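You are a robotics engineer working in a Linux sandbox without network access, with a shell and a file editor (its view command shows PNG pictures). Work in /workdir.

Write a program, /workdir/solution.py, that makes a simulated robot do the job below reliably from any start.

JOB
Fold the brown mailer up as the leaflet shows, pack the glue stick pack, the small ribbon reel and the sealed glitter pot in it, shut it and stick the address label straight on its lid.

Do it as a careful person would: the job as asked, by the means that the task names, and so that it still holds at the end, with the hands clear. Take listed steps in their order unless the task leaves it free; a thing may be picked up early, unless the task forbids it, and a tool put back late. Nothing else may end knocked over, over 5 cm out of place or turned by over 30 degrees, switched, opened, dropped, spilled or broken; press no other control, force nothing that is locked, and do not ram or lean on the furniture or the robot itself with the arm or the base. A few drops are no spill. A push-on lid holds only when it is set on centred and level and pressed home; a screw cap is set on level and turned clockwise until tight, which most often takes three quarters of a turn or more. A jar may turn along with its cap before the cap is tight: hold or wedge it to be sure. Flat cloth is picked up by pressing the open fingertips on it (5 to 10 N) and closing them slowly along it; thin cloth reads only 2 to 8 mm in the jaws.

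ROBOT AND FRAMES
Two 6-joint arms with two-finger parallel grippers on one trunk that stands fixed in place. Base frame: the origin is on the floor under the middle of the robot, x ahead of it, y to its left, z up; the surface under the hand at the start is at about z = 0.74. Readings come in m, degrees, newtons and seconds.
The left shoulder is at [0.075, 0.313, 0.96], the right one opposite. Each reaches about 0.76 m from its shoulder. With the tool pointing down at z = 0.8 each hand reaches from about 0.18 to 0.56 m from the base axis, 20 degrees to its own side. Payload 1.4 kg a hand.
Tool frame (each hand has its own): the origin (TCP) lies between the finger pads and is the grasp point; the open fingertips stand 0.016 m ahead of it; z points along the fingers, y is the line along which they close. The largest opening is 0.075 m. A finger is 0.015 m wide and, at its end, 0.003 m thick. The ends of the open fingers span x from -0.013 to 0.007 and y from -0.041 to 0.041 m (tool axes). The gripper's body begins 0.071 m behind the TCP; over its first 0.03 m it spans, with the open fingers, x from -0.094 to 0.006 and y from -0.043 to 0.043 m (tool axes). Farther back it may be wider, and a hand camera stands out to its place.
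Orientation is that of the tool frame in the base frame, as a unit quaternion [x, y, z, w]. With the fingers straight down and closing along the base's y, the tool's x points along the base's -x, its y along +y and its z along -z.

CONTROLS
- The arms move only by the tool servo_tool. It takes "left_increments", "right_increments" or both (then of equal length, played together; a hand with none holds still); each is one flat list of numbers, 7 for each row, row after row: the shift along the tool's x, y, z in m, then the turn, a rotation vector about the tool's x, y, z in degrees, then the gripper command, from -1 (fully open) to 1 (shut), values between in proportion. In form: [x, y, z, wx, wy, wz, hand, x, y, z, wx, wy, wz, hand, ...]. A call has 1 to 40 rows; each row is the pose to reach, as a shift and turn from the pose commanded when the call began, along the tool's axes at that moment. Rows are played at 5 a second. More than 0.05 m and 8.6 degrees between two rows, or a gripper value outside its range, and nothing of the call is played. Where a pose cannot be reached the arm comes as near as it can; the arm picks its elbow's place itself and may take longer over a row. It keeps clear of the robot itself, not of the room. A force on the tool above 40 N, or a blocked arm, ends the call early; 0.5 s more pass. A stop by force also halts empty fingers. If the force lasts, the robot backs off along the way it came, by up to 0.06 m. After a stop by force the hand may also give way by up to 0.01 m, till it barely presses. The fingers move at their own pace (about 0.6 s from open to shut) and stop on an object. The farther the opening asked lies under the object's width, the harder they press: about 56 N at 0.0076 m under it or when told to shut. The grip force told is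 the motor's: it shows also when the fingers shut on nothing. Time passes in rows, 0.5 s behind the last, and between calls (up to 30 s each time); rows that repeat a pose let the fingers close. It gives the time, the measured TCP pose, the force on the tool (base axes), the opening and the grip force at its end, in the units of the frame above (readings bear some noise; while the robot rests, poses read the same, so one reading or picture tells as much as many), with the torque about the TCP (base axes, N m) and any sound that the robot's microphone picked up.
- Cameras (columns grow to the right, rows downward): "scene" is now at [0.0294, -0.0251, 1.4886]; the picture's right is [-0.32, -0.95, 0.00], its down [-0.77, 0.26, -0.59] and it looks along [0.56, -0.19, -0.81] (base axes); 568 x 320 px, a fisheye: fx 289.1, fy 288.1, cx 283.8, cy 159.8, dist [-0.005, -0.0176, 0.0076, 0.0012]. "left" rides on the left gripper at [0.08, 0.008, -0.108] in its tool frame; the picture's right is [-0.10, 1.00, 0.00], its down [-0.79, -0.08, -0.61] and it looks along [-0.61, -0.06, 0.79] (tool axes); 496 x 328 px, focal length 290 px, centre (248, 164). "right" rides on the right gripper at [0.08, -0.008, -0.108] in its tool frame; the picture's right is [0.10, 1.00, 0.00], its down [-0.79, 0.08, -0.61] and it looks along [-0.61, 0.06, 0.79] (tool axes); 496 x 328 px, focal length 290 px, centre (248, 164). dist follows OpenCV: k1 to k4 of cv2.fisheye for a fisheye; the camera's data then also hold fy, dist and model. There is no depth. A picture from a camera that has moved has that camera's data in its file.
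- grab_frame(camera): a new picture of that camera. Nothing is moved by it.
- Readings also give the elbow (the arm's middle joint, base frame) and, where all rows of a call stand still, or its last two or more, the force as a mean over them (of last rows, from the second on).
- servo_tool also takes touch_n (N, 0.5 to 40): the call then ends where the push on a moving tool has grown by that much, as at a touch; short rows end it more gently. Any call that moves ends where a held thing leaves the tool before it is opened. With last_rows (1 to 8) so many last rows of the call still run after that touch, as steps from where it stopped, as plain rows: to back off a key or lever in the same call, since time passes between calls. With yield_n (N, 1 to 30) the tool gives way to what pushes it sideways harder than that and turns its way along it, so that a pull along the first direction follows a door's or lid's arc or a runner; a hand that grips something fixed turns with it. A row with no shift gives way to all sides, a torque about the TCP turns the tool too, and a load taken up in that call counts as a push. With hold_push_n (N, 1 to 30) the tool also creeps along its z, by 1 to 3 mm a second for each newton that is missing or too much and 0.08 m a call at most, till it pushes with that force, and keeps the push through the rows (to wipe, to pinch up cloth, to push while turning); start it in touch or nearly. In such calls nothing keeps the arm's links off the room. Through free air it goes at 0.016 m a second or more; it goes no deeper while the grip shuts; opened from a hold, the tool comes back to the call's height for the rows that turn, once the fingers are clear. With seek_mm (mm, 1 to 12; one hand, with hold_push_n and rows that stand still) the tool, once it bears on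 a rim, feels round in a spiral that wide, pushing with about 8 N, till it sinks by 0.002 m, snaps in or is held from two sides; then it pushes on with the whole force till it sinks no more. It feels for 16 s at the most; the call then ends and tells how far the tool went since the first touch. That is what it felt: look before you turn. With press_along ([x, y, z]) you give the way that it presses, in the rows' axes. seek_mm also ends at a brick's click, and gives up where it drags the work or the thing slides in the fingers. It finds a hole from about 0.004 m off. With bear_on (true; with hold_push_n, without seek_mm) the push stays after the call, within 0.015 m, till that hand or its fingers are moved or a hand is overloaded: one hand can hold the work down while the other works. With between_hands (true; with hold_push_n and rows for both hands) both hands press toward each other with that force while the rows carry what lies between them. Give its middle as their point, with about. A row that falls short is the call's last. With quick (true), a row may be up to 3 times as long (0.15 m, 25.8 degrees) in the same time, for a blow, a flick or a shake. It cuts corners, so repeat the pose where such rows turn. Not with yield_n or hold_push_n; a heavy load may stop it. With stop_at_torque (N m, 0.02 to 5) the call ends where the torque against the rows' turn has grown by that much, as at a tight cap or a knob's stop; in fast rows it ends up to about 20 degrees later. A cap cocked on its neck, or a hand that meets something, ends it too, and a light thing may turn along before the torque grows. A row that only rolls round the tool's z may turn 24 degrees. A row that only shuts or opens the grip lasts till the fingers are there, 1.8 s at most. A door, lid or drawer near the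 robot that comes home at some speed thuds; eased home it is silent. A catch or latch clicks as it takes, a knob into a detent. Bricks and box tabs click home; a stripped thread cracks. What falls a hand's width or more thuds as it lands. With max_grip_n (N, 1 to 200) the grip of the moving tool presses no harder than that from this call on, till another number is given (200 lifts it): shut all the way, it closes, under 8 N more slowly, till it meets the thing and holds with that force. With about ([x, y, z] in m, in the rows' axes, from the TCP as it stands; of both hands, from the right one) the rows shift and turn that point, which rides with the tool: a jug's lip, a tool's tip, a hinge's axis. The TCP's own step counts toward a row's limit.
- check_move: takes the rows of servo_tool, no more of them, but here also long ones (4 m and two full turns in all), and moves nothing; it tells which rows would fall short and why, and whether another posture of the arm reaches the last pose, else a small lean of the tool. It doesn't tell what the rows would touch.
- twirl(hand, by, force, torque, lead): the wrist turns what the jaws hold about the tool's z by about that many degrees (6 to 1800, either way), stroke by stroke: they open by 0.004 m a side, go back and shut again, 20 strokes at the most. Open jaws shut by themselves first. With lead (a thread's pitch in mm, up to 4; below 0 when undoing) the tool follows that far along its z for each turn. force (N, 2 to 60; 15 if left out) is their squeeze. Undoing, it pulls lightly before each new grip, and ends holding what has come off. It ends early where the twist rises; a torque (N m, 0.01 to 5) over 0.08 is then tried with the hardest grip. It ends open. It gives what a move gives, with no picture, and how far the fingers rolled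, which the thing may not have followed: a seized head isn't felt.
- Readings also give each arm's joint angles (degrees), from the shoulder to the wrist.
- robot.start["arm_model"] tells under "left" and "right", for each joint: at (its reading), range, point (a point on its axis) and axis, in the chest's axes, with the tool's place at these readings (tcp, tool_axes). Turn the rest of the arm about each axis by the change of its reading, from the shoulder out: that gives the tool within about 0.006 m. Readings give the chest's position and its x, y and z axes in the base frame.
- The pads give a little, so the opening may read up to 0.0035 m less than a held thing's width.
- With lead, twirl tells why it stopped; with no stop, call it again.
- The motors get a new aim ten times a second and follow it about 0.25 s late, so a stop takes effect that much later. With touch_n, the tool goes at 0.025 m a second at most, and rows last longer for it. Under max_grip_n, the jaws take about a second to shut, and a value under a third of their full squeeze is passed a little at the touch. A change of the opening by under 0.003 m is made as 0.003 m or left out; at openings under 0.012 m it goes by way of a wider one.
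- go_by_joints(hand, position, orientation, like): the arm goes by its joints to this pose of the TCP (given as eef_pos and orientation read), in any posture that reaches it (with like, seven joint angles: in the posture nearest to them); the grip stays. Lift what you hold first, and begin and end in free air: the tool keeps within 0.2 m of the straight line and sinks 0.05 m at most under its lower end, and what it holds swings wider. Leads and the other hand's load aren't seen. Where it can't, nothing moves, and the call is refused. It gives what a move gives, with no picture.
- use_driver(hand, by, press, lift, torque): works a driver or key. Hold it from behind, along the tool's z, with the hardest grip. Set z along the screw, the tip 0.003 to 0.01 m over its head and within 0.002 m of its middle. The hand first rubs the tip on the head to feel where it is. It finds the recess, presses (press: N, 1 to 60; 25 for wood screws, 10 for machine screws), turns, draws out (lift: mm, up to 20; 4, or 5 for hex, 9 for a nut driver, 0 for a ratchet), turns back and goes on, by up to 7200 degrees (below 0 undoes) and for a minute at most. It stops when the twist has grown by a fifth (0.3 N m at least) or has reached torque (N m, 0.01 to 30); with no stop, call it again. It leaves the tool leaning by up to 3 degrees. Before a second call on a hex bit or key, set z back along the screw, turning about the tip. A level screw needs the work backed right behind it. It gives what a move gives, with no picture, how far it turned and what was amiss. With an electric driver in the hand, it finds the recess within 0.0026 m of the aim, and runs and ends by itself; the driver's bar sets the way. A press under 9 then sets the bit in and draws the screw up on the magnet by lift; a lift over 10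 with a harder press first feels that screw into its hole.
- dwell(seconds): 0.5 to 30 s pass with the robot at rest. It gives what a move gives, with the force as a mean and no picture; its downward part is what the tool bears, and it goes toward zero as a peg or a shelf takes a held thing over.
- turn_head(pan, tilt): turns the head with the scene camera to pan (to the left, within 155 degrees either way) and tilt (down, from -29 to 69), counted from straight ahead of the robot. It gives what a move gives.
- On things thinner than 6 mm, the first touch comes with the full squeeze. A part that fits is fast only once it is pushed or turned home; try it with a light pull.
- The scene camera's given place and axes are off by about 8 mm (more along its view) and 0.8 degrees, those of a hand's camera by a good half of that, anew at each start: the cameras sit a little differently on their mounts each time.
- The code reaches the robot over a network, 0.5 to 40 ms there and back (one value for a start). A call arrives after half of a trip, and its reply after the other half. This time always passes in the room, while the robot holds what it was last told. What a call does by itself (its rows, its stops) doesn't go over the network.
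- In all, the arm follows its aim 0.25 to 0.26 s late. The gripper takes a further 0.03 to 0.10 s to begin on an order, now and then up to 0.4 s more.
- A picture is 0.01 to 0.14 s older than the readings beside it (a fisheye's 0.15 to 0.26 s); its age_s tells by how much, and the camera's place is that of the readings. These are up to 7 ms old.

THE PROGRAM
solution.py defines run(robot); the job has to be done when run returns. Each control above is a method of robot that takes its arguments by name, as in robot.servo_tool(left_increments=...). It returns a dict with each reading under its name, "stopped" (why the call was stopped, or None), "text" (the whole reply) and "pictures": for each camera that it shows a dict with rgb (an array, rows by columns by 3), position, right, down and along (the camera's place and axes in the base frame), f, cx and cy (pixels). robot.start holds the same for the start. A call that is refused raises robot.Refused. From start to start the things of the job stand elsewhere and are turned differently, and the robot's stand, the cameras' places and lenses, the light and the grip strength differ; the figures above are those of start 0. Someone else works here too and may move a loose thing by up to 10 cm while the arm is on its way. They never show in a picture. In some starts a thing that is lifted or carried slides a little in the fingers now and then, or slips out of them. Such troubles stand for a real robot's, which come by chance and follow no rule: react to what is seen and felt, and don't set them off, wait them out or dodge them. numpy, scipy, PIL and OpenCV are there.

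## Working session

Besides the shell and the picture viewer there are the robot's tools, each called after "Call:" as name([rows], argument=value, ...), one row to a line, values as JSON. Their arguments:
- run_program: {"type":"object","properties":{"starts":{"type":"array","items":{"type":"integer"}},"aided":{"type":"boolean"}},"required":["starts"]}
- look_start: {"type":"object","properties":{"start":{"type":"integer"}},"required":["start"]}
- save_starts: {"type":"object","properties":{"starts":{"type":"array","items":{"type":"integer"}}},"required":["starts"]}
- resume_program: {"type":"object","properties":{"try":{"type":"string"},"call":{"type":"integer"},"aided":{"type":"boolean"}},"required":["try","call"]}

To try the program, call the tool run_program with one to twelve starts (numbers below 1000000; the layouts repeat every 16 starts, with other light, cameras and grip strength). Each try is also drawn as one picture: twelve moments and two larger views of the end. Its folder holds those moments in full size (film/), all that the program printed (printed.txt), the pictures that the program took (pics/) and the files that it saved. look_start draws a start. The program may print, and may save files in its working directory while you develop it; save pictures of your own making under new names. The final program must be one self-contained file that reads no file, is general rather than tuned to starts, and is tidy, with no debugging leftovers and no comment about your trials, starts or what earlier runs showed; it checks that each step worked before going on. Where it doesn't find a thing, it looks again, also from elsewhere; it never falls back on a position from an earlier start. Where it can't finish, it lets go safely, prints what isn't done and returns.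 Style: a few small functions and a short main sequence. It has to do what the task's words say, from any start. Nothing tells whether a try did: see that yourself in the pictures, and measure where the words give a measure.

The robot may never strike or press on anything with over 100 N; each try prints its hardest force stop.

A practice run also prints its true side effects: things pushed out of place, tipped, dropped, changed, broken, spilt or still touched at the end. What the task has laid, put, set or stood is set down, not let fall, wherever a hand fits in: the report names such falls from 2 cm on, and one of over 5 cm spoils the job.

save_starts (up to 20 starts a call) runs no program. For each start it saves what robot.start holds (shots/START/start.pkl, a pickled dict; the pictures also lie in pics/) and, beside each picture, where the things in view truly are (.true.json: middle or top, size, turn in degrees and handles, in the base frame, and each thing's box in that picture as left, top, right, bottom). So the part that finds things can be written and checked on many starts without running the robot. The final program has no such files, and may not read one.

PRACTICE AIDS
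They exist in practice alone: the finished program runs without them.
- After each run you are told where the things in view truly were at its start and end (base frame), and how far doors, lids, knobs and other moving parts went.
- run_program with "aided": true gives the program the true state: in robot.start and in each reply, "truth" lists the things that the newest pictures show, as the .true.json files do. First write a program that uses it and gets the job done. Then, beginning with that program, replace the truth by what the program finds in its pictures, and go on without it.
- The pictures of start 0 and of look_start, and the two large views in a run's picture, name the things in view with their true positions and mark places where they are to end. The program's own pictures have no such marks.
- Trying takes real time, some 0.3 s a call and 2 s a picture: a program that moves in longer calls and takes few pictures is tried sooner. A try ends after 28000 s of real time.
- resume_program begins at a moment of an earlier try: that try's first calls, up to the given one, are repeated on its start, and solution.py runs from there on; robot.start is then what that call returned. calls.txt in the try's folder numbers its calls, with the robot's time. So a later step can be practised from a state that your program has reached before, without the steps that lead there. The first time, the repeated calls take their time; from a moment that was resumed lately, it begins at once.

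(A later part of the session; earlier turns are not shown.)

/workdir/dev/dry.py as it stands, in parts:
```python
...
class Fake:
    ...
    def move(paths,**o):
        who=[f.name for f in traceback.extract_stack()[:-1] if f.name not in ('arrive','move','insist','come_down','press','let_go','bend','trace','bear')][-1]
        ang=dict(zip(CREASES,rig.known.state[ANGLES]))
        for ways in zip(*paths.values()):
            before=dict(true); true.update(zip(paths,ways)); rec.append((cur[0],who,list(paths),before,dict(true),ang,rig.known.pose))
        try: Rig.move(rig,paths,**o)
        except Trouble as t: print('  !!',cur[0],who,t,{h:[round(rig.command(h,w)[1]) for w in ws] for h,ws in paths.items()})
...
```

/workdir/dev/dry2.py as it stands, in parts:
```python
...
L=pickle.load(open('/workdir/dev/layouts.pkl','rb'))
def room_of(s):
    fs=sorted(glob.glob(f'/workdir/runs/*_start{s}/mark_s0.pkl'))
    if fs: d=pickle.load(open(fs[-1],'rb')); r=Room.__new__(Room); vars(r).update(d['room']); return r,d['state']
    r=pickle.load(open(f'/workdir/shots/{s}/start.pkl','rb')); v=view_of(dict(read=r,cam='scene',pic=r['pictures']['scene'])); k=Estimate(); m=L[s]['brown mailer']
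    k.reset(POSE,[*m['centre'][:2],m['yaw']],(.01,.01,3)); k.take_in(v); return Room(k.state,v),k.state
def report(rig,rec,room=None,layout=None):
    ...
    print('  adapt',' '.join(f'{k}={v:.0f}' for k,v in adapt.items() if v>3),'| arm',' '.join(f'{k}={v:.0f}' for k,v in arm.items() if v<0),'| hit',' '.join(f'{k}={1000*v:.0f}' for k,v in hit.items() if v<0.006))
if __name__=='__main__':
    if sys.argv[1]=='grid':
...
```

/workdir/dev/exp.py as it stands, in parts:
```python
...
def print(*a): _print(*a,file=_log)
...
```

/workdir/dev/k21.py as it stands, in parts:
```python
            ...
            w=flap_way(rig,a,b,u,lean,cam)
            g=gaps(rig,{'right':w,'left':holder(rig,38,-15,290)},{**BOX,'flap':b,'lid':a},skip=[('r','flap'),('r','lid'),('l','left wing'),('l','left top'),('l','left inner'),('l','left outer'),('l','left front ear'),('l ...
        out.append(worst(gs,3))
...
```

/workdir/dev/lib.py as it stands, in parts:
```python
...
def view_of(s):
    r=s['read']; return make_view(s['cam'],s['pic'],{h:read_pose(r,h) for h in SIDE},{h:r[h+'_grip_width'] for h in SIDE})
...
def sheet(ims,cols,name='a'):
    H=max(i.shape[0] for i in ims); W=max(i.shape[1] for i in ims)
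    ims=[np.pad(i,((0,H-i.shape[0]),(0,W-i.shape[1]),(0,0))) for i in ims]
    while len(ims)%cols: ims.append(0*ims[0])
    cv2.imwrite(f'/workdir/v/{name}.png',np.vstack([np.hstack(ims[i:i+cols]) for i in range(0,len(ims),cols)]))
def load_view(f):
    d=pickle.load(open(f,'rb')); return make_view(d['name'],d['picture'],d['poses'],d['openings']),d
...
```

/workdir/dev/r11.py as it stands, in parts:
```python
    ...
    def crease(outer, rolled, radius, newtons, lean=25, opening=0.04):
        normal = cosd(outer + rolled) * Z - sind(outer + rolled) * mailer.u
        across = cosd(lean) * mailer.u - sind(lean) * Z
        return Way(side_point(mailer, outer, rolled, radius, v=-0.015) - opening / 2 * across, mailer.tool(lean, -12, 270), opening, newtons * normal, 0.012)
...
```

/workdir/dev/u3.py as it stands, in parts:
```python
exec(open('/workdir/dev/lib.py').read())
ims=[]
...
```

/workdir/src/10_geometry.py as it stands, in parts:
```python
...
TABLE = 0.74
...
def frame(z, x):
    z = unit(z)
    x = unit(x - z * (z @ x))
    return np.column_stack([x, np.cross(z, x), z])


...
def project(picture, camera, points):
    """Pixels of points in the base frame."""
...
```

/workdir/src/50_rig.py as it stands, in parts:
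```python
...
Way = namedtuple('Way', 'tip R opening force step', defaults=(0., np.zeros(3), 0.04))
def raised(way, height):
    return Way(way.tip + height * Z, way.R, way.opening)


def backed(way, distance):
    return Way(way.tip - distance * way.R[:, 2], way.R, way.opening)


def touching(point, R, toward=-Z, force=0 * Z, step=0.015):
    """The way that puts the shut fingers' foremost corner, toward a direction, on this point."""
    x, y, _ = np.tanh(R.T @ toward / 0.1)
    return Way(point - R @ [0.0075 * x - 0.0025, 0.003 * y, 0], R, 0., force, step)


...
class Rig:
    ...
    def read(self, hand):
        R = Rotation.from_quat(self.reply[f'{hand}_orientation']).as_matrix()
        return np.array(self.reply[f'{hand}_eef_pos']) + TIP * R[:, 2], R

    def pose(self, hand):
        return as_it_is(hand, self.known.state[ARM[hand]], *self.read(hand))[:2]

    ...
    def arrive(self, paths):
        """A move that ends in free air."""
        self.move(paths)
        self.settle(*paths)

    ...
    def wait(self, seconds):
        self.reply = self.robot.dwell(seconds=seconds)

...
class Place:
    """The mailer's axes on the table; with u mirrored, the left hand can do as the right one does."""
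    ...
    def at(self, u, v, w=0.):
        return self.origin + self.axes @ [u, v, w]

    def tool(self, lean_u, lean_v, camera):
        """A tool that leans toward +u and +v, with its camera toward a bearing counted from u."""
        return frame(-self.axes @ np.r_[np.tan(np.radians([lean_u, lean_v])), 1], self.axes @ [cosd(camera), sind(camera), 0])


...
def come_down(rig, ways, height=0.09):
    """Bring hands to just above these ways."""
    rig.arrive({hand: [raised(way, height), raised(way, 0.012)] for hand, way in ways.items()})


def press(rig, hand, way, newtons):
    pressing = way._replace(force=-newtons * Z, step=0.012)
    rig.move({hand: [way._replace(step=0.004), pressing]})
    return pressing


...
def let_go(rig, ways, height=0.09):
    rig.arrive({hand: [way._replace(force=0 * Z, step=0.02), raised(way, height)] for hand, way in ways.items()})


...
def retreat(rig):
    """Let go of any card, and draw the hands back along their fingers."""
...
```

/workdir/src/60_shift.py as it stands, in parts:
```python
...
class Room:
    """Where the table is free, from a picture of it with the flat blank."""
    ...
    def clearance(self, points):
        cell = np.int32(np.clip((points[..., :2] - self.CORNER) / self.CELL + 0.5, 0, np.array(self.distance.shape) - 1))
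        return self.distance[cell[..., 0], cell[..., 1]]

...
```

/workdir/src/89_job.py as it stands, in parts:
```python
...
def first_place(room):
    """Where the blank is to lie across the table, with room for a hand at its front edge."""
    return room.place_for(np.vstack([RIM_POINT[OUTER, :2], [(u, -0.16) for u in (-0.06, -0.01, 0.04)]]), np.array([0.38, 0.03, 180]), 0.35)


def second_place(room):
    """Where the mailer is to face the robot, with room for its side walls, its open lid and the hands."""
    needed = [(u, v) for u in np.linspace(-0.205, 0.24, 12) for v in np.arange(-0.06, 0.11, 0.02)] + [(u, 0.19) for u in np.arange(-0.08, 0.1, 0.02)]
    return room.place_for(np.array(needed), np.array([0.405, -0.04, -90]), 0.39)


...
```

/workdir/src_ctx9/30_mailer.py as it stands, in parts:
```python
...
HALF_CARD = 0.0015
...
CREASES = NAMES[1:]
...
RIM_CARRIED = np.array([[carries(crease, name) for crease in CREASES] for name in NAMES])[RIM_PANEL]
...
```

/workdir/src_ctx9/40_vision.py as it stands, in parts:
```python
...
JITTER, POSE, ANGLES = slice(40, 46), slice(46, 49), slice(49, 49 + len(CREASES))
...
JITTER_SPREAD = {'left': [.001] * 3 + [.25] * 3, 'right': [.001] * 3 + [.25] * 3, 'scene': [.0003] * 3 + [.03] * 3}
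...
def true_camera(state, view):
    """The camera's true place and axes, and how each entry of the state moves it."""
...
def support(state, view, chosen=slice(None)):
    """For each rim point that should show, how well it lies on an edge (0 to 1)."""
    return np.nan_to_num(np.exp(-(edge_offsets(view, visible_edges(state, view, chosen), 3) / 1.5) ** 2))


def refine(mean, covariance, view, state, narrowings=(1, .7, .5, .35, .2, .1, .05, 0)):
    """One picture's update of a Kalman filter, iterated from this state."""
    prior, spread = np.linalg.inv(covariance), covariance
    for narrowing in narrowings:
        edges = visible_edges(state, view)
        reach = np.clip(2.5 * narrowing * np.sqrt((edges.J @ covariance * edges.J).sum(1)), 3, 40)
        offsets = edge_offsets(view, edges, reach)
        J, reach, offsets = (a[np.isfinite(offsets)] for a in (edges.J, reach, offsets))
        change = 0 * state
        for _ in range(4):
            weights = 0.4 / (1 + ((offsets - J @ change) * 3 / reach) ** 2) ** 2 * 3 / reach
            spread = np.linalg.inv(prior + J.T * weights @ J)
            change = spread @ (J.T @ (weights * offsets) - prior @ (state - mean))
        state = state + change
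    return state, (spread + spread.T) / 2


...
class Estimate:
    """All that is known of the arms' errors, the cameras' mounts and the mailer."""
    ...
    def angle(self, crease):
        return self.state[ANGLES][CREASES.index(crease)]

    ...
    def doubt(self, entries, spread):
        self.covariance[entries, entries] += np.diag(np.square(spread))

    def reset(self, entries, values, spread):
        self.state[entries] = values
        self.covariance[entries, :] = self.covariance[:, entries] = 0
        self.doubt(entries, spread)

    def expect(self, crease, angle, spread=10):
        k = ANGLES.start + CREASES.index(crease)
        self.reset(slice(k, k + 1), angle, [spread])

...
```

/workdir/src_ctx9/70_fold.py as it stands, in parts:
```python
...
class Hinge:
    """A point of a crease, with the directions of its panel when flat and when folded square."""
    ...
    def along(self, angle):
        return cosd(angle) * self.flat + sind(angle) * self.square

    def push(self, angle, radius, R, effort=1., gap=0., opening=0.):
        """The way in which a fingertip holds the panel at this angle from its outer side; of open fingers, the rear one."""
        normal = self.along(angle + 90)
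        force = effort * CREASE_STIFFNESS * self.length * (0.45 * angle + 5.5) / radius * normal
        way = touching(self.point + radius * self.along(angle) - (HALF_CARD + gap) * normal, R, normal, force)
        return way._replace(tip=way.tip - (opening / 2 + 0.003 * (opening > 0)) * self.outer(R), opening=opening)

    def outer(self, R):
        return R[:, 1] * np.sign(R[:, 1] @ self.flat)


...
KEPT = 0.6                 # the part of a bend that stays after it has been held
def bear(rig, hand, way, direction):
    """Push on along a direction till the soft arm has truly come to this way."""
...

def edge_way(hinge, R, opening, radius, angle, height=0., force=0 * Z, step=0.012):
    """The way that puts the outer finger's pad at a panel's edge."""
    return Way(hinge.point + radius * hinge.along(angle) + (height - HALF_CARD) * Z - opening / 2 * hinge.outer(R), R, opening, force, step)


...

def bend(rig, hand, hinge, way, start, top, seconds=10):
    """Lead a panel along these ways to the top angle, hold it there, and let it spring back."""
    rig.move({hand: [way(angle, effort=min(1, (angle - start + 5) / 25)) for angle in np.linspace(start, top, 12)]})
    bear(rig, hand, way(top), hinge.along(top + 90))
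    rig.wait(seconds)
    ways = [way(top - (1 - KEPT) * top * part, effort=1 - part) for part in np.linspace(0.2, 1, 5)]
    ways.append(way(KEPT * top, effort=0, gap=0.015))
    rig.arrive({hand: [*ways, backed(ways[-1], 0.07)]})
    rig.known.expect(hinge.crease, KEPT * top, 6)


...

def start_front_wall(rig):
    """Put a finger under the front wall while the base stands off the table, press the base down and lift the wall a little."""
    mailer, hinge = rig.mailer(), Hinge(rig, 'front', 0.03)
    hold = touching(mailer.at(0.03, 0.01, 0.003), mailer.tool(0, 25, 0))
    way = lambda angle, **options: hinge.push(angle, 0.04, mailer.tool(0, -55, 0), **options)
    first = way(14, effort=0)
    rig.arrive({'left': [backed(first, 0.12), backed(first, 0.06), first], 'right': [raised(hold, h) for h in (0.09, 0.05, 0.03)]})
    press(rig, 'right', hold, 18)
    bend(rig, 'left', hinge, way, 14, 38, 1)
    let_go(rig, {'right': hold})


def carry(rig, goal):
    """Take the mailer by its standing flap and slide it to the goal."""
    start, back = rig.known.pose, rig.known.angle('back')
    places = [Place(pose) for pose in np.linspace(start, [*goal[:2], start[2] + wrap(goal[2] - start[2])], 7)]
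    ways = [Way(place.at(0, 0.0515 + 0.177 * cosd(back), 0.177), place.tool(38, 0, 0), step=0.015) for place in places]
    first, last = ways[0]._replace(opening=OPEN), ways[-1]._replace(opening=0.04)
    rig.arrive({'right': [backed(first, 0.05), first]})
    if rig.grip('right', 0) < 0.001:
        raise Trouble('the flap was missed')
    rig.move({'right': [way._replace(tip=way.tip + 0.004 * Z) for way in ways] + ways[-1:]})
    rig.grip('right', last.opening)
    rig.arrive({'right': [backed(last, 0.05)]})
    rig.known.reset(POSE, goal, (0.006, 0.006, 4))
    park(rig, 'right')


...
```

```bash
cd /workdir && cat > dev/u5.py <<'E'
exec(open("/workdir/dev/dry2.py").read().rsplit("if __name__",1)[0])
ims=[]
for s in map(int,sys.argv[1:]):
    f=f'/workdir/runs/093_start{s}/view0004.pkl'; room,state=room_of(s)
    if s<12: v=load_view(f)[0]
    else: r=pickle.load(open(f'/workdir/shots/{s}/start.pkl','rb')); v=view_of(dict(read=r,cam='scene',pic=r['pictures']['scene']))
    cells=np.stack(np.meshgrid(np.arange(0.8,0.15,-0.002),np.arange(0.5,-0.55,-0.002),indexing='ij'),-1); T=np.dstack([cells,np.full(cells.shape[:2],TABLE)])
    px=np.float32(project(v.picture,true_camera(state,v)[0],T)); im=cv2.remap(v.picture['rgb'][...,::-1].copy(),px,None,cv2.INTER_LINEAR)
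    m=np.uint8(room.clearance(cells)<=0); im[(m-cv2.erode(m,np.ones((2,2))))>0]=(0,0,255)
    P=lambda p:np.int32(np.c_[(0.5-p[:,1])/0.002,(0.8-p[:,0])/0.002])
    g=second_place(room); cv2.polylines(im,[P(np.array([Place(g).at(u,v) for u,v in ((-.205,-.06),(.24,-.06),(.24,.1),(-.205,.1))]))],True,(255,0,0))
    for n in L[s]:
        if 'label' in n and 'centre' in L[s][n]: print(s,n,L[s][n]['centre'],L[s][n].get('size'),L[s][n].get('yaw')); cv2.circle(im,tuple(int(a) for a in P(np.array([L[s][n]['centre']]))[0]),3,(0,255,0),-1)
    ims.append(im)
sheet(ims,2)
E
python3 dev/u5.py 11 5 12 14 15 3
```

```text
11 address label [0.387, -0.323, 0.815] [0.05, 0.075, 0.0] -59.0
11 label feeder [0.426, -0.299, 0.777] [0.12, 0.118, 0.075] -59.0
5 address label [0.361, -0.404, 0.815] [0.05, 0.075, 0.0] -75.0
12 address label [0.428, -0.39, 0.815] [0.05, 0.075, 0.0] -118.0
14 address label [0.352, -0.329, 0.815] [0.05, 0.075, 0.0] -85.0
15 address label [0.339, -0.434, 0.815] [0.05, 0.075, 0.0] -111.0
3 address label [0.436, -0.366, 0.815] [0.05, 0.075, 0.0] -110.0
3 label feeder [0.479, -0.381, 0.777] [0.12, 0.118, 0.075] -110.0
```

View /workdir/v/a.png

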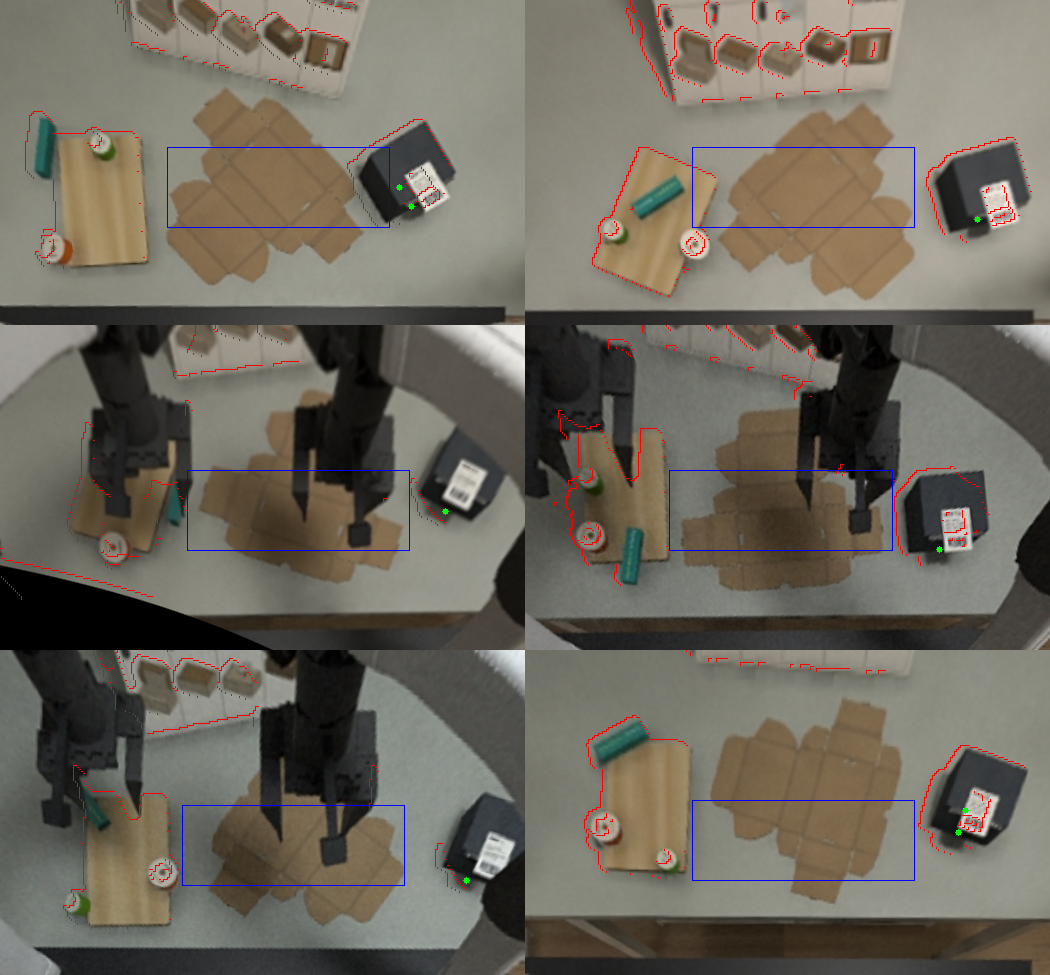

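```bash
cd /workdir && cat > dev/ed.py <<'E'
def sub(f,a,b,n=1):
    f=f if '/' in f else __import__('glob').glob(f'/workdir/src/{f}*')[0]
    s=open(f).read(); assert a in s,(f,a[:70]); open(f,'w').write(s.replace(a,b,n))
def cut(f,a,b,new):
    f=f if '/' in f else __import__('glob').glob(f'/workdir/src/{f}*')[0]
    s=open(f).read(); i=s.index(a); j=s.index(b,i) if b else len(s); open(f,'w').write(s[:i]+new+s[j:])
E
python3 - <<'E'
exec(open('/workdir/dev/ed.py').read())
cut('70',"def edge_way(","def bend(rig",'''def edge_way(hinge, angle, height=0., radius=0.156, force=0 * Z, step=0.012):
    """The way that puts the outer finger's pad at the front edge of the blank, as that turns about the back crease."""
    R = frame(-Z - np.tan(np.radians(6)) * hinge.flat, np.cross(Z, hinge.flat))
    return Way(hinge.point + radius * hinge.along(angle) + (height - HALF_CARD) * Z - 0.015 * hinge.outer(R), R, 0.03, force, step)


def lift_edge(rig, hinge, newtons, top=60):
    """Press a pad against the edge and lead it up by friction; hold it there and let it spring back. Tells whether it came along."""
    way = lambda *args, **options: edge_way(hinge, *args, **options)
    rig.arrive({'left': [way(0, 0.09, 0.168, step=0.04), way(0, 0.012, 0.168, step=0.04)]})
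    rig.move({'left': [way(0, -0.005, 0.168, step=0.004)]})
    floor = (rig.pose('left')[0] - way(0).tip)[2]
    held = lambda angle, lift, part=1: way(angle, floor, force=part * (lift * hinge.along(angle + 90) - newtons * hinge.along(angle)))
    ways = [way(0, floor, 0.168), way(0, floor - 0.001, 0.152, step=0.004), held(0, -1)]
    rig.move({'left': ways + [held(angle, 0.27 * newtons * min(1, angle / 20)) for angle in range(10, top + 1, 10)]})
    lifted = np.linalg.norm(rig.pose('left')[0] - way(0, floor, 0).tip) > 0.142
    if lifted:
        rig.wait(6)
    ways, off = [held(top * part, 2, easing) for part, easing in ((0.87, 0.7), (0.73, 0.4), (KEPT, 0))], way(KEPT * top, 0, 0.171)
    rig.arrive({'left': [*ways * lifted, off, raised(off, 0.03)]})
    return lifted


def start_back_wall(rig):
    """Hold the back wall down and lift the blank's front edge, which leaves the base standing off the table."""
    mailer, hinge = rig.mailer(), Hinge(rig, 'back', 0.03)
    hinge.flat = -hinge.flat
    hold = touching(mailer.at(0.03, 0.085, 0.003), mailer.tool(0, 30, 0))
    come_down(rig, {'right': hold})
    for newtons in 8, 8, 9, 7.5:
        try:
            press(rig, 'right', hold, 18)
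            if rig.known.angle('back') > 18 or lift_edge(rig, hinge, newtons):
                break
        except Trouble:
            retreat(rig, 'left')
    let_go(rig, {'right': hold})
    rig.known.expect('back', 27, 8)


''')
cut('70',"def start_front_wall(","def carry(",'''def start_front_wall(rig):
    """Put a finger under the front wall while the base stands off the table, press the base down and lift the wall a little."""
    mailer, hinge = rig.mailer(), Hinge(rig, 'front', 0.03)
    hold = touching(mailer.at(0.03, 0.01, 0.003), mailer.tool(0, 25, 0))
    under, lifting = (hinge.push(angle, 0.036, mailer.tool(0, -46, 0), effort) for angle, effort in ((32, 0), (40, 0.9)))
    rig.arrive({'left': [backed(under, 0.12), backed(under, 0.06), under], 'right': [raised(hold, h) for h in (0.09, 0.05, 0.03)]})
    press(rig, 'right', hold, 18)
    rig.move({'left': [lifting]})
    bear(rig, 'left', lifting, hinge.along(130))
    rig.wait(1)
    rig.arrive({'left': [under, backed(under, 0.07)]})
    let_go(rig, {'right': hold})
    rig.known.expect('front', 23, 6)


''')
sub('89',"np.linspace(-0.205, 0.24, 12)","np.linspace(-0.215, 0.23, 12)")
sub('89',"[(u, -0.16) for u in (-0.06, -0.01, 0.04)]","[(u, -0.14) for u in (-0.06, -0.01, 0.04)]")
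cut('dev/dry2.py',"    fs=sorted(","    r=pickle.load(open(f'/workdir/shots","""    fs=sorted(glob.glob(f'/workdir/runs/*_start{s}/mark_s0.pkl'))
    if fs:
        d=pickle.load(open(fs[-1],'rb')); v=load_view(sorted(glob.glob(fs[-1][:-11]+'view*'))[0])[0]; return Room(d['state'],v),d['state']
""")
E
cat > dev/u6.py <<'E'
exec(open('/workdir/dev/lib.py').read())
def survey_data(f):
    n=int(f[-8:-4]); d=f[:-14]; S=pickle.load(open(f,'rb')); vs=[]
    for k in range(n,n-12,-1):
        if glob.glob(f'{d}view{k:04d}.pkl'):
            v,D=load_view(f'{d}view{k:04d}.pkl'); vs.insert(0,(v,D))
            if [x[0].name for x in vs[:3]]==['scene','left','right']: return S,[x[0] for x in vs[:3]],vs[0][1],vs[2][1]['truth']
if __name__=='__main__':
    S,views,D,T=survey_data('/workdir/runs/093_start7/survey0301.pkl')
    k=Estimate(); k.state,k.covariance=D['state'].copy(),D['covariance'].copy(); print(k.pose,T['brown mailer'])
    k.doubt(POSE,(.006,.006,3))
    for v in views:
        k.reset(JITTER,0,JITTER_SPREAD[v.name]); st=refine(k.state,k.covariance,v,k.state)[0]; print(v.name,st[POSE],st[ANGLES].round(0),support(st,v).mean())
        j=CREASES.index('lid'); ch=RIM_CARRIED[:,j]&~RIM_CARRIED[:,CREASES.index('left wing')]; o=[]
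        for a in range(-12,40,3): st[ANGLES.start+j]=a; f=support(st,v,ch); o.append(f'{(f-.3).sum():.0f}/{len(f)}')
        print(o)
E
python3 dev/u6.py
```

```text
[  0.4   -0.04 -89.96] {'name': 'brown mailer', 'centre': [0.401, -0.043, 0.741], 'size': [0.176, 0.103, 0.003], 'yaw': -93.0, 'tilt': 0, 'foot_top_z': [0.74, 0.743]}
scene [  0.4   -0.04 -93.29] [88. 89. -0.  0. 86. 91. 90. 90. 84. 90. 84. 91. 88. 90. 89. 87.] 0.5058367655231948
['-22/76', '-20/74', '-20/73', '-20/73', '-21/73', '-22/72', '-21/71', '-21/70', '-21/69', '-20/68', '-20/71', '-19/69', '-17/69', '-17/76', '-10/37', '-5/24', '-5/23', '-22/102']
left [  0.4   -0.04 -92.64] [88. 89. -0.  0. 86. 91. 90. 90. 84. 90. 84. 91. 88. 90. 88. 87.] 0.4954638302773109
['-8/27', '-8/26', '-8/27', '-7/26', '-4/26', '-0/24', '-4/24', '-6/24', '-7/23', '-6/24', '-6/23', '-6/22', '-6/21', '-5/20', '-3/22', '-6/28', '-11/38', '-12/41']
right [  0.4   -0.04 -92.83] [88. 89. -0.  0. 86. 91. 90. 90. 84. 90. 83. 91. 88. 90. 89. 88.] 0.5532977682895536
['-10/33', '-9/32', '-8/30', '-6/29', '-4/29', '1/27', '-3/26', '-6/27', '-6/26', '-7/26', '-8/27', '-7/25', '-7/27', '-6/31', '-5/40', '-10/51', '-14/61', '-13/63']
```

```bash
cd /workdir; ls; wc -l src/*.py dev/debug.py; cat mk.sh sm.sh lg.sh
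```

```text
dev
lg.sh
mk.sh
pics
runs
shots
sm.sh
solution.py
src
src_ctx8
src_ctx9
start0
v
   91 src/10_geometry.py
   82 src/20_arm.py
   97 src/30_mailer.py
  240 src/40_vision.py
   85 src/45_things.py
  294 src/50_rig.py
  135 src/60_shift.py
  225 src/70_fold.py
  105 src/75_sides.py
  117 src/80_lid.py
   82 src/85_pack.py
   93 src/88_label.py
  146 src/89_job.py
  115 dev/debug.py
 1907 total
#!/bin/bash
cd /workdir; cat src/[1-8]*.py dev/debug.py "$@" > solution.py; python3 -c "import ast;ast.parse(open('solution.py').read())"
#!/bin/bash
# summary of a multi-start run
for d in $(ls -d /workdir/runs/${1}_* | sort -V); do echo "## $(basename $d) $(grep '^==' $d/log.txt | tail -1)"; grep -E "TROUBLE|!!|^[A-Za-z<].*(Error|Trouble|Slip)|ALL DONE" $d/log.txt | cut -c1-${2:-110}; done
#!/bin/bash
d=$(ls -d /workdir/runs/${1}* | tail -1); echo $d; cat $d/log.txt | sed -E "s/ 74[01]\) / /; s/ t0 / /" | cut -c1-${2:-150}
```

```bash
cd /workdir; cat src/10_geometry.py src/20_arm.py src/30_mailer.py
```

```text
"""Fold the mailer, pack the three items, shut it and stick the address label on its lid.

Lengths are in metres and angles in degrees. The mailer's own axes are u (to its right), v (from the
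front wall to the lid) and w (up). Its pose, its crease angles and the errors of both arms and of all
cameras are estimated together by fitting a model of the blank to the edges seen in the pictures.
"""
from collections import namedtuple

import cv2
import numpy as np
from scipy.ndimage import map_coordinates
from scipy.optimize import least_squares
from scipy.spatial.transform import Rotation

TABLE = 0.74
SIDE = {'left': 1, 'right': -1}
OTHER = {'left': 'right', 'right': 'left'}
X, Y, Z = np.eye(3)
DOWN = np.diag([-1., 1, -1])
DIRECTIONS = [v / np.linalg.norm(v) for v in np.argwhere(np.ones((3, 3, 3))) - 1 if v.any()]


class Trouble(Exception):
    """A step did not go as planned."""


class Slip(Trouble):
    """What was between the jaws has left them."""


# ---------------------------------------------------------------- geometry

def sind(a):
    return np.sin(np.radians(a))


def cosd(a):
    return np.cos(np.radians(a))


def wrap(a):
    return (a + 180) % 360 - 180


def unit(v):
    return v / (np.linalg.norm(v, axis=-1, keepdims=True) + 1e-12)


def spin(vector):
    return cv2.Rodrigues(np.radians(np.asarray(vector, float)))[0]


def spin_between(A, B):
    return Rotation.from_matrix(A.T @ B).as_rotvec(degrees=True)


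def frame(z, x):
    z = unit(z)
    x = unit(x - z * (z @ x))
    return np.column_stack([x, np.cross(z, x), z])


def shifts(axes):
    """Twists (velocity of the origin, rate of turn) of unit shifts along these axes."""
    return np.hstack([axes, 0 * axes])


def turns(axes, points):
    """Twists of turns by one degree about these axes through these points."""
    return np.radians(np.hstack([np.cross(points, axes), axes]))


def camera_of(picture):
    return np.array(picture['position']), np.column_stack([picture['right'], picture['down'], picture['along']])


def project(picture, camera, points):
    """Pixels of points in the base frame."""
    d = (points - camera[0]) @ camera[1]
    centre = [picture['cx'], picture['cy']]
    if picture.get('model') != 'fisheye':
        return d[..., :2] / np.maximum(d[..., 2:], 1e-3) * picture['f'] + centre
    r = np.hypot(d[..., :1], d[..., 1:2]) + 1e-9
    a = np.arctan2(r, d[..., 2:])
    a = a * (1 + sum(k * a ** (2 * i + 2) for i, k in enumerate(picture['dist'])))
    return d[..., :2] * a / r * [picture['f'], picture['fy']] + centre


def sample(image, pixels):
    return map_coordinates(image, [pixels[..., 1], pixels[..., 0]], order=1, cval=np.nan)


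# ---------------------------------------------------------------- the arms

LIMITS = np.array([[-148, 173], [-88, 118], [2, 175], [-88, 88], [2, 178], [-118, 118]], float)
STIFFNESS = np.array([80, 80, 80, 11, 11, 11.])  # N m per radian
STAND = np.array([0.15, 0.85])                   # how far forward and up the robot's stand reaches
MOST_GIVE = 0.125                                # an arm that stays farther from its command counts as blocked
TIP = 0.016                                      # the fingertips stand this far ahead of the TCP


def shoulder(hand):
    return np.array([0.06, 0.3 * SIDE[hand], 0.96])


def joints(hand, tip, R):
    """Joint angles for a pose of the fingertips, and how many degrees they stay within their limits."""
    s = SIDE[hand]
    wrist = tip - R @ [0.044, 0, 0.1663 + TIP] - shoulder(hand)
    swing = np.degrees(np.arctan2(wrist[1], wrist[0]))
    pitch, yaw, roll = Rotation.from_matrix(spin(-swing * Z) @ R @ DOWN).as_euler('YXZ', degrees=True)
    r, h = np.hypot(*wrist[:2]) - 0.02 + 0.074 * sind(pitch), wrist[2] + 0.074 * cosd(pitch)
    a, b, d = 0.264, 0.2522, np.hypot(r, h)
    bend, rise = np.degrees(np.arccos(np.clip([(d * d - a * a - b * b) / (2 * a * b), (d * d + a * a - b * b) / (2 * a * d)], -1, 1)))
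    upper, elbow = np.degrees(np.arctan2(r, h)) - rise, bend + 13.76
    q = np.array([-s * swing, upper, elbow, 180 + pitch - upper - elbow, 90 + s * yaw, s * roll])
    return q, min(*(q - LIMITS[:, 0]), *(LIMITS[:, 1] - q), 1000 * (a + b - d) - 2)


def forward(hand, q):
    """The pose of the fingertips for joint angles, and each joint's axis and a point on it."""
    s = SIDE[hand]
    links = [(shoulder(hand), -s * Z, 0), ([0.02, 0, 0], Y, 0), ([0, 0, 0.264], Y, 90),
             ([0.245, 0, 0.06], Y, 90), ([0, 0, -0.074], s * X, 90), ([0, 0, 0], s * Z, 0)]
    p, R, axes, points = np.zeros(3), np.eye(3), [], []
    for (offset, axis, zero), angle in zip(links, q):
        p = p + R @ offset
        axes.append(R @ axis)
        points.append(p)
        R = R @ spin(axis * (angle - zero))
    return p + R @ [-0.044, 0, -0.1663 - TIP], R @ DOWN, np.array(axes), np.array(points)


def as_it_is(hand, errors, tip, R):
    """The true pose for a pose that is read, and the twists of the errors: shift, tilt, joint offsets."""
    tilt, base = spin([*errors[3:5], 0]), shoulder(hand)
    tip, R, axes, points = forward(hand, joints(hand, tip, R)[0] + errors[5:11])
    moved = (np.vstack([tip, base, base, points]) - base) @ tilt.T + base + errors[:3]
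    return moved[0], tilt @ R, np.vstack([shifts(np.eye(3)), turns(np.vstack([X, Y, axes @ tilt.T]), moved[1:])])


def command_for(hand, errors, tip, R, force):
    """The joint angles to command for the soft arm to be at a true pose and exert a force there, and their margin."""
    tilt, base = spin([*errors[3:5], 0]), shoulder(hand)
    tip = tilt.T @ (tip - errors[:3] - base) + base
    q, margin = joints(hand, tip, tilt.T @ R)
    axes, points = forward(hand, q)[2:]
    levers = np.cross(axes, tip - points)
    give = levers @ force / STIFFNESS
    q = q - errors[5:11] + np.degrees(give) * MOST_GIVE / max(MOST_GIVE, np.linalg.norm(give @ levers))
    return q, min(margin + 5, *(q - LIMITS[:, 0]), *(LIMITS[:, 1] - q), q[2] - 16)


def hand_balls(tip, R, opening):
    """Balls (x, y, z, radius) that fill the fingers and the gripper with its camera."""
    finger = [(-2, 2, -4, 6), (-6, 3, -14, 9), (-5, 6, -28, 11), (-20, 5, -28, 11), (-9, 10, -48, 16), (-34, 10, -48, 16),
              (-12, 14, -70, 19), (-38, 14, -70, 19), (-62, 14, -70, 19)]
    body = [(x, y, -102, 22) for x in (-12, -44, -76) for y in (-25, 25)] + [(-44, 0, -140, 36), (40, 0, -150, 20), (88, 0, -141, 26)]
    balls = np.array([(x, s * (y + 500 * opening), z, r) for s in (-1, 1) for x, y, z, r in finger] + body) / 1000
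    return np.c_[tip + balls[:, :3] @ R.T, balls[:, 3]]


def arm_balls(hand, tip, R, opening):
    axes, points = forward(hand, joints(hand, tip, R)[0])[2:]
    motor = [(*(points[4] + SIDE[hand] * out * axes[4]), 0.036) for out in (0.045, 0.072)]
    links = np.vstack([np.linspace(a, b, 6) for a, b in zip(points[1:4], points[2:5])])
    return np.vstack([hand_balls(tip, R, opening), motor, np.c_[links, np.full(len(links), 0.05)]])


def gap_to_stand(hand, tip, R, opening):
    balls = arm_balls(hand, tip, R, opening)
    return (np.hypot(*np.maximum(balls[:, [0, 2]] - STAND, 0).T) - balls[:, 3]).min()


# ---------------------------------------------------------------- the mailer

Panel = namedtuple('Panel', 'parent crease way outline')
HALF_CARD = 0.0015


def mailer_panels():
    """Each panel's parent, a point of its crease, the way it points and its outline, all as it lies flat."""
    middle = {
        'base': (None, 0, 0, [(88.5, -51.5), (88.5, 51.5)]),
        'front': ('base', -51.5, -1, [(0, -94), (8.5, -98.5), (11, -104.5), (85, -104.5), (85, -51.5)]),
        'back': ('base', 51.5, 1, [(85, 51.5), (85, 104.5)]),
        'lid': ('back', 104.5, 1, [(77, 104.5), (77, 204)]),
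        'flap': ('lid', 204, 1, [(73, 204), (73, 233), (70, 241), (64, 248), (54, 252)])}
    ear = [(85, 53), (131, 53), (131, 86.5), (106, 101), (85, 101.5)]
    sides = {
        'front ear': ('front', 85, [(u, -v) for u, v in ear[::-1]]),
        'back ear': ('back', 85, ear),
        'outer': ('base', 88.5, [(88.5, -52), (141.5, -52), (141.5, 52), (88.5, 52)]),
        'top': ('outer', 141.5, [(141.5, -48.3), (148, -48.3), (148, 48.3), (141.5, 48.3)]),
        'inner': ('top', 148, [(148, -48.3), (197, -45.7), (197, 45.7), (148, 48.3)]),
        'wing': ('lid', 77, [(77, 106.5), (88, 109), (100, 118), (112, 133), (121.5, 150), (121.5, 181), (77, 201)])}
    panels = {name: (parent, (0, v), (0, way), half + [(-a, b) for a, b in half[::-1] if a])
              for name, (parent, v, way, half) in middle.items()}
    for hand, s in SIDE.items():
        for name, (parent, u, outline) in sides.items():
            panels[f'{hand} {name}'] = (f'{hand} {parent}' if parent in sides else parent, (-s * u, 0), (-s, 0),
                                        [(-s * a, b) for a, b in outline[::-s]])
    return {name: Panel(parent, np.r_[crease, 1.5] / 1000, np.r_[way, 0.], np.array([(u, v, 1.5) for u, v in outline]) / 1000)
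            for name, (parent, crease, way, outline) in panels.items()}


PANELS = mailer_panels()
NAMES = list(PANELS)
CREASES = NAMES[1:]


def carries(crease, name):
    return name is not None and (name == crease or carries(crease, PANELS[name].parent))


def panel_map():
    """Which panel covers each square millimetre of the flat blank; -1 for none."""
    cells = np.full((600, 600), -1, np.int16)
    for k, panel in enumerate(PANELS.values()):
        cv2.fillPoly(cells, [np.int32(np.round(panel.outline[:, :2] * 1000 + 300))], k)
    return cells


def panel_at(flat):
    cell = np.int32(np.clip(np.round(flat[..., :2] * 1000 + 300), 0, 599))
    return PANEL_MAP[cell[..., 1], cell[..., 0]]


def rim_points(spacing=0.007):
    """Points along all panel outlines: the panel, the place, the outward direction and whether the card is cut there."""
    found = []
    for k, panel in enumerate(PANELS.values()):
        for a, b in zip(panel.outline, np.roll(panel.outline, -1, 0)):
            count = int(np.linalg.norm(b - a) / spacing) + 1
            for t in (np.arange(count) + 0.5) / count:
                point, out = a + t * (b - a), np.cross(unit(b - a), Z)
                beyond = panel_at(point + 0.002 * out)
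                found.append((k, point, out, beyond < 0 or NAMES[beyond] != panel.parent and PANELS[NAMES[beyond]].parent != NAMES[k]))
    return [np.array(column) for column in zip(*found)]


PANEL_MAP = panel_map()
RIM_PANEL, RIM_POINT, RIM_OUT, RIM_CUT = rim_points()
RIM_CARRIED = np.array([[carries(crease, name) for crease in CREASES] for name in NAMES])[RIM_PANEL]


def fold(pose, angles):
    """Each panel's turn and shift from flat to base coordinates, and the twists of x, y, yaw and all creases."""
    placed = {'base': (spin(pose[2] * Z), np.array([*pose[:2], TABLE]))}
    axes, points = [Z], [placed['base'][1]]
    for name, angle in zip(CREASES, angles):
        panel = PANELS[name]
        R, t = placed[panel.parent]
        axis = np.array([panel.way[1], -panel.way[0], 0])
        bent = R @ spin(axis * angle)
        axes.append(R @ axis)
        points.append(t + R @ panel.crease)
        placed[name] = bent, points[-1] - bent @ panel.crease
    R, t = map(np.array, zip(*placed.values()))
    return R, t, np.vstack([shifts(np.array([X, Y])), turns(np.array(axes), np.array(points))])


def first_hit(R, t, eye, points):
    """The panel that the ray from the eye through each point meets first; -1 for none."""
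    start = np.einsum('kji,kj->ki', R, eye - t)[:, None]
    rays = (points - eye) @ R
    reach = (HALF_CARD * (1 + np.sign(start[..., 2] - HALF_CARD)) - start[..., 2]) / (rays[..., 2] + 1e-12)
    met = (panel_at(start + reach[..., None] * rays) == np.arange(len(R))[:, None]) & (reach > 0)
    return np.where(met.any(0), np.where(met, reach, np.inf).argmin(0), -1)
```

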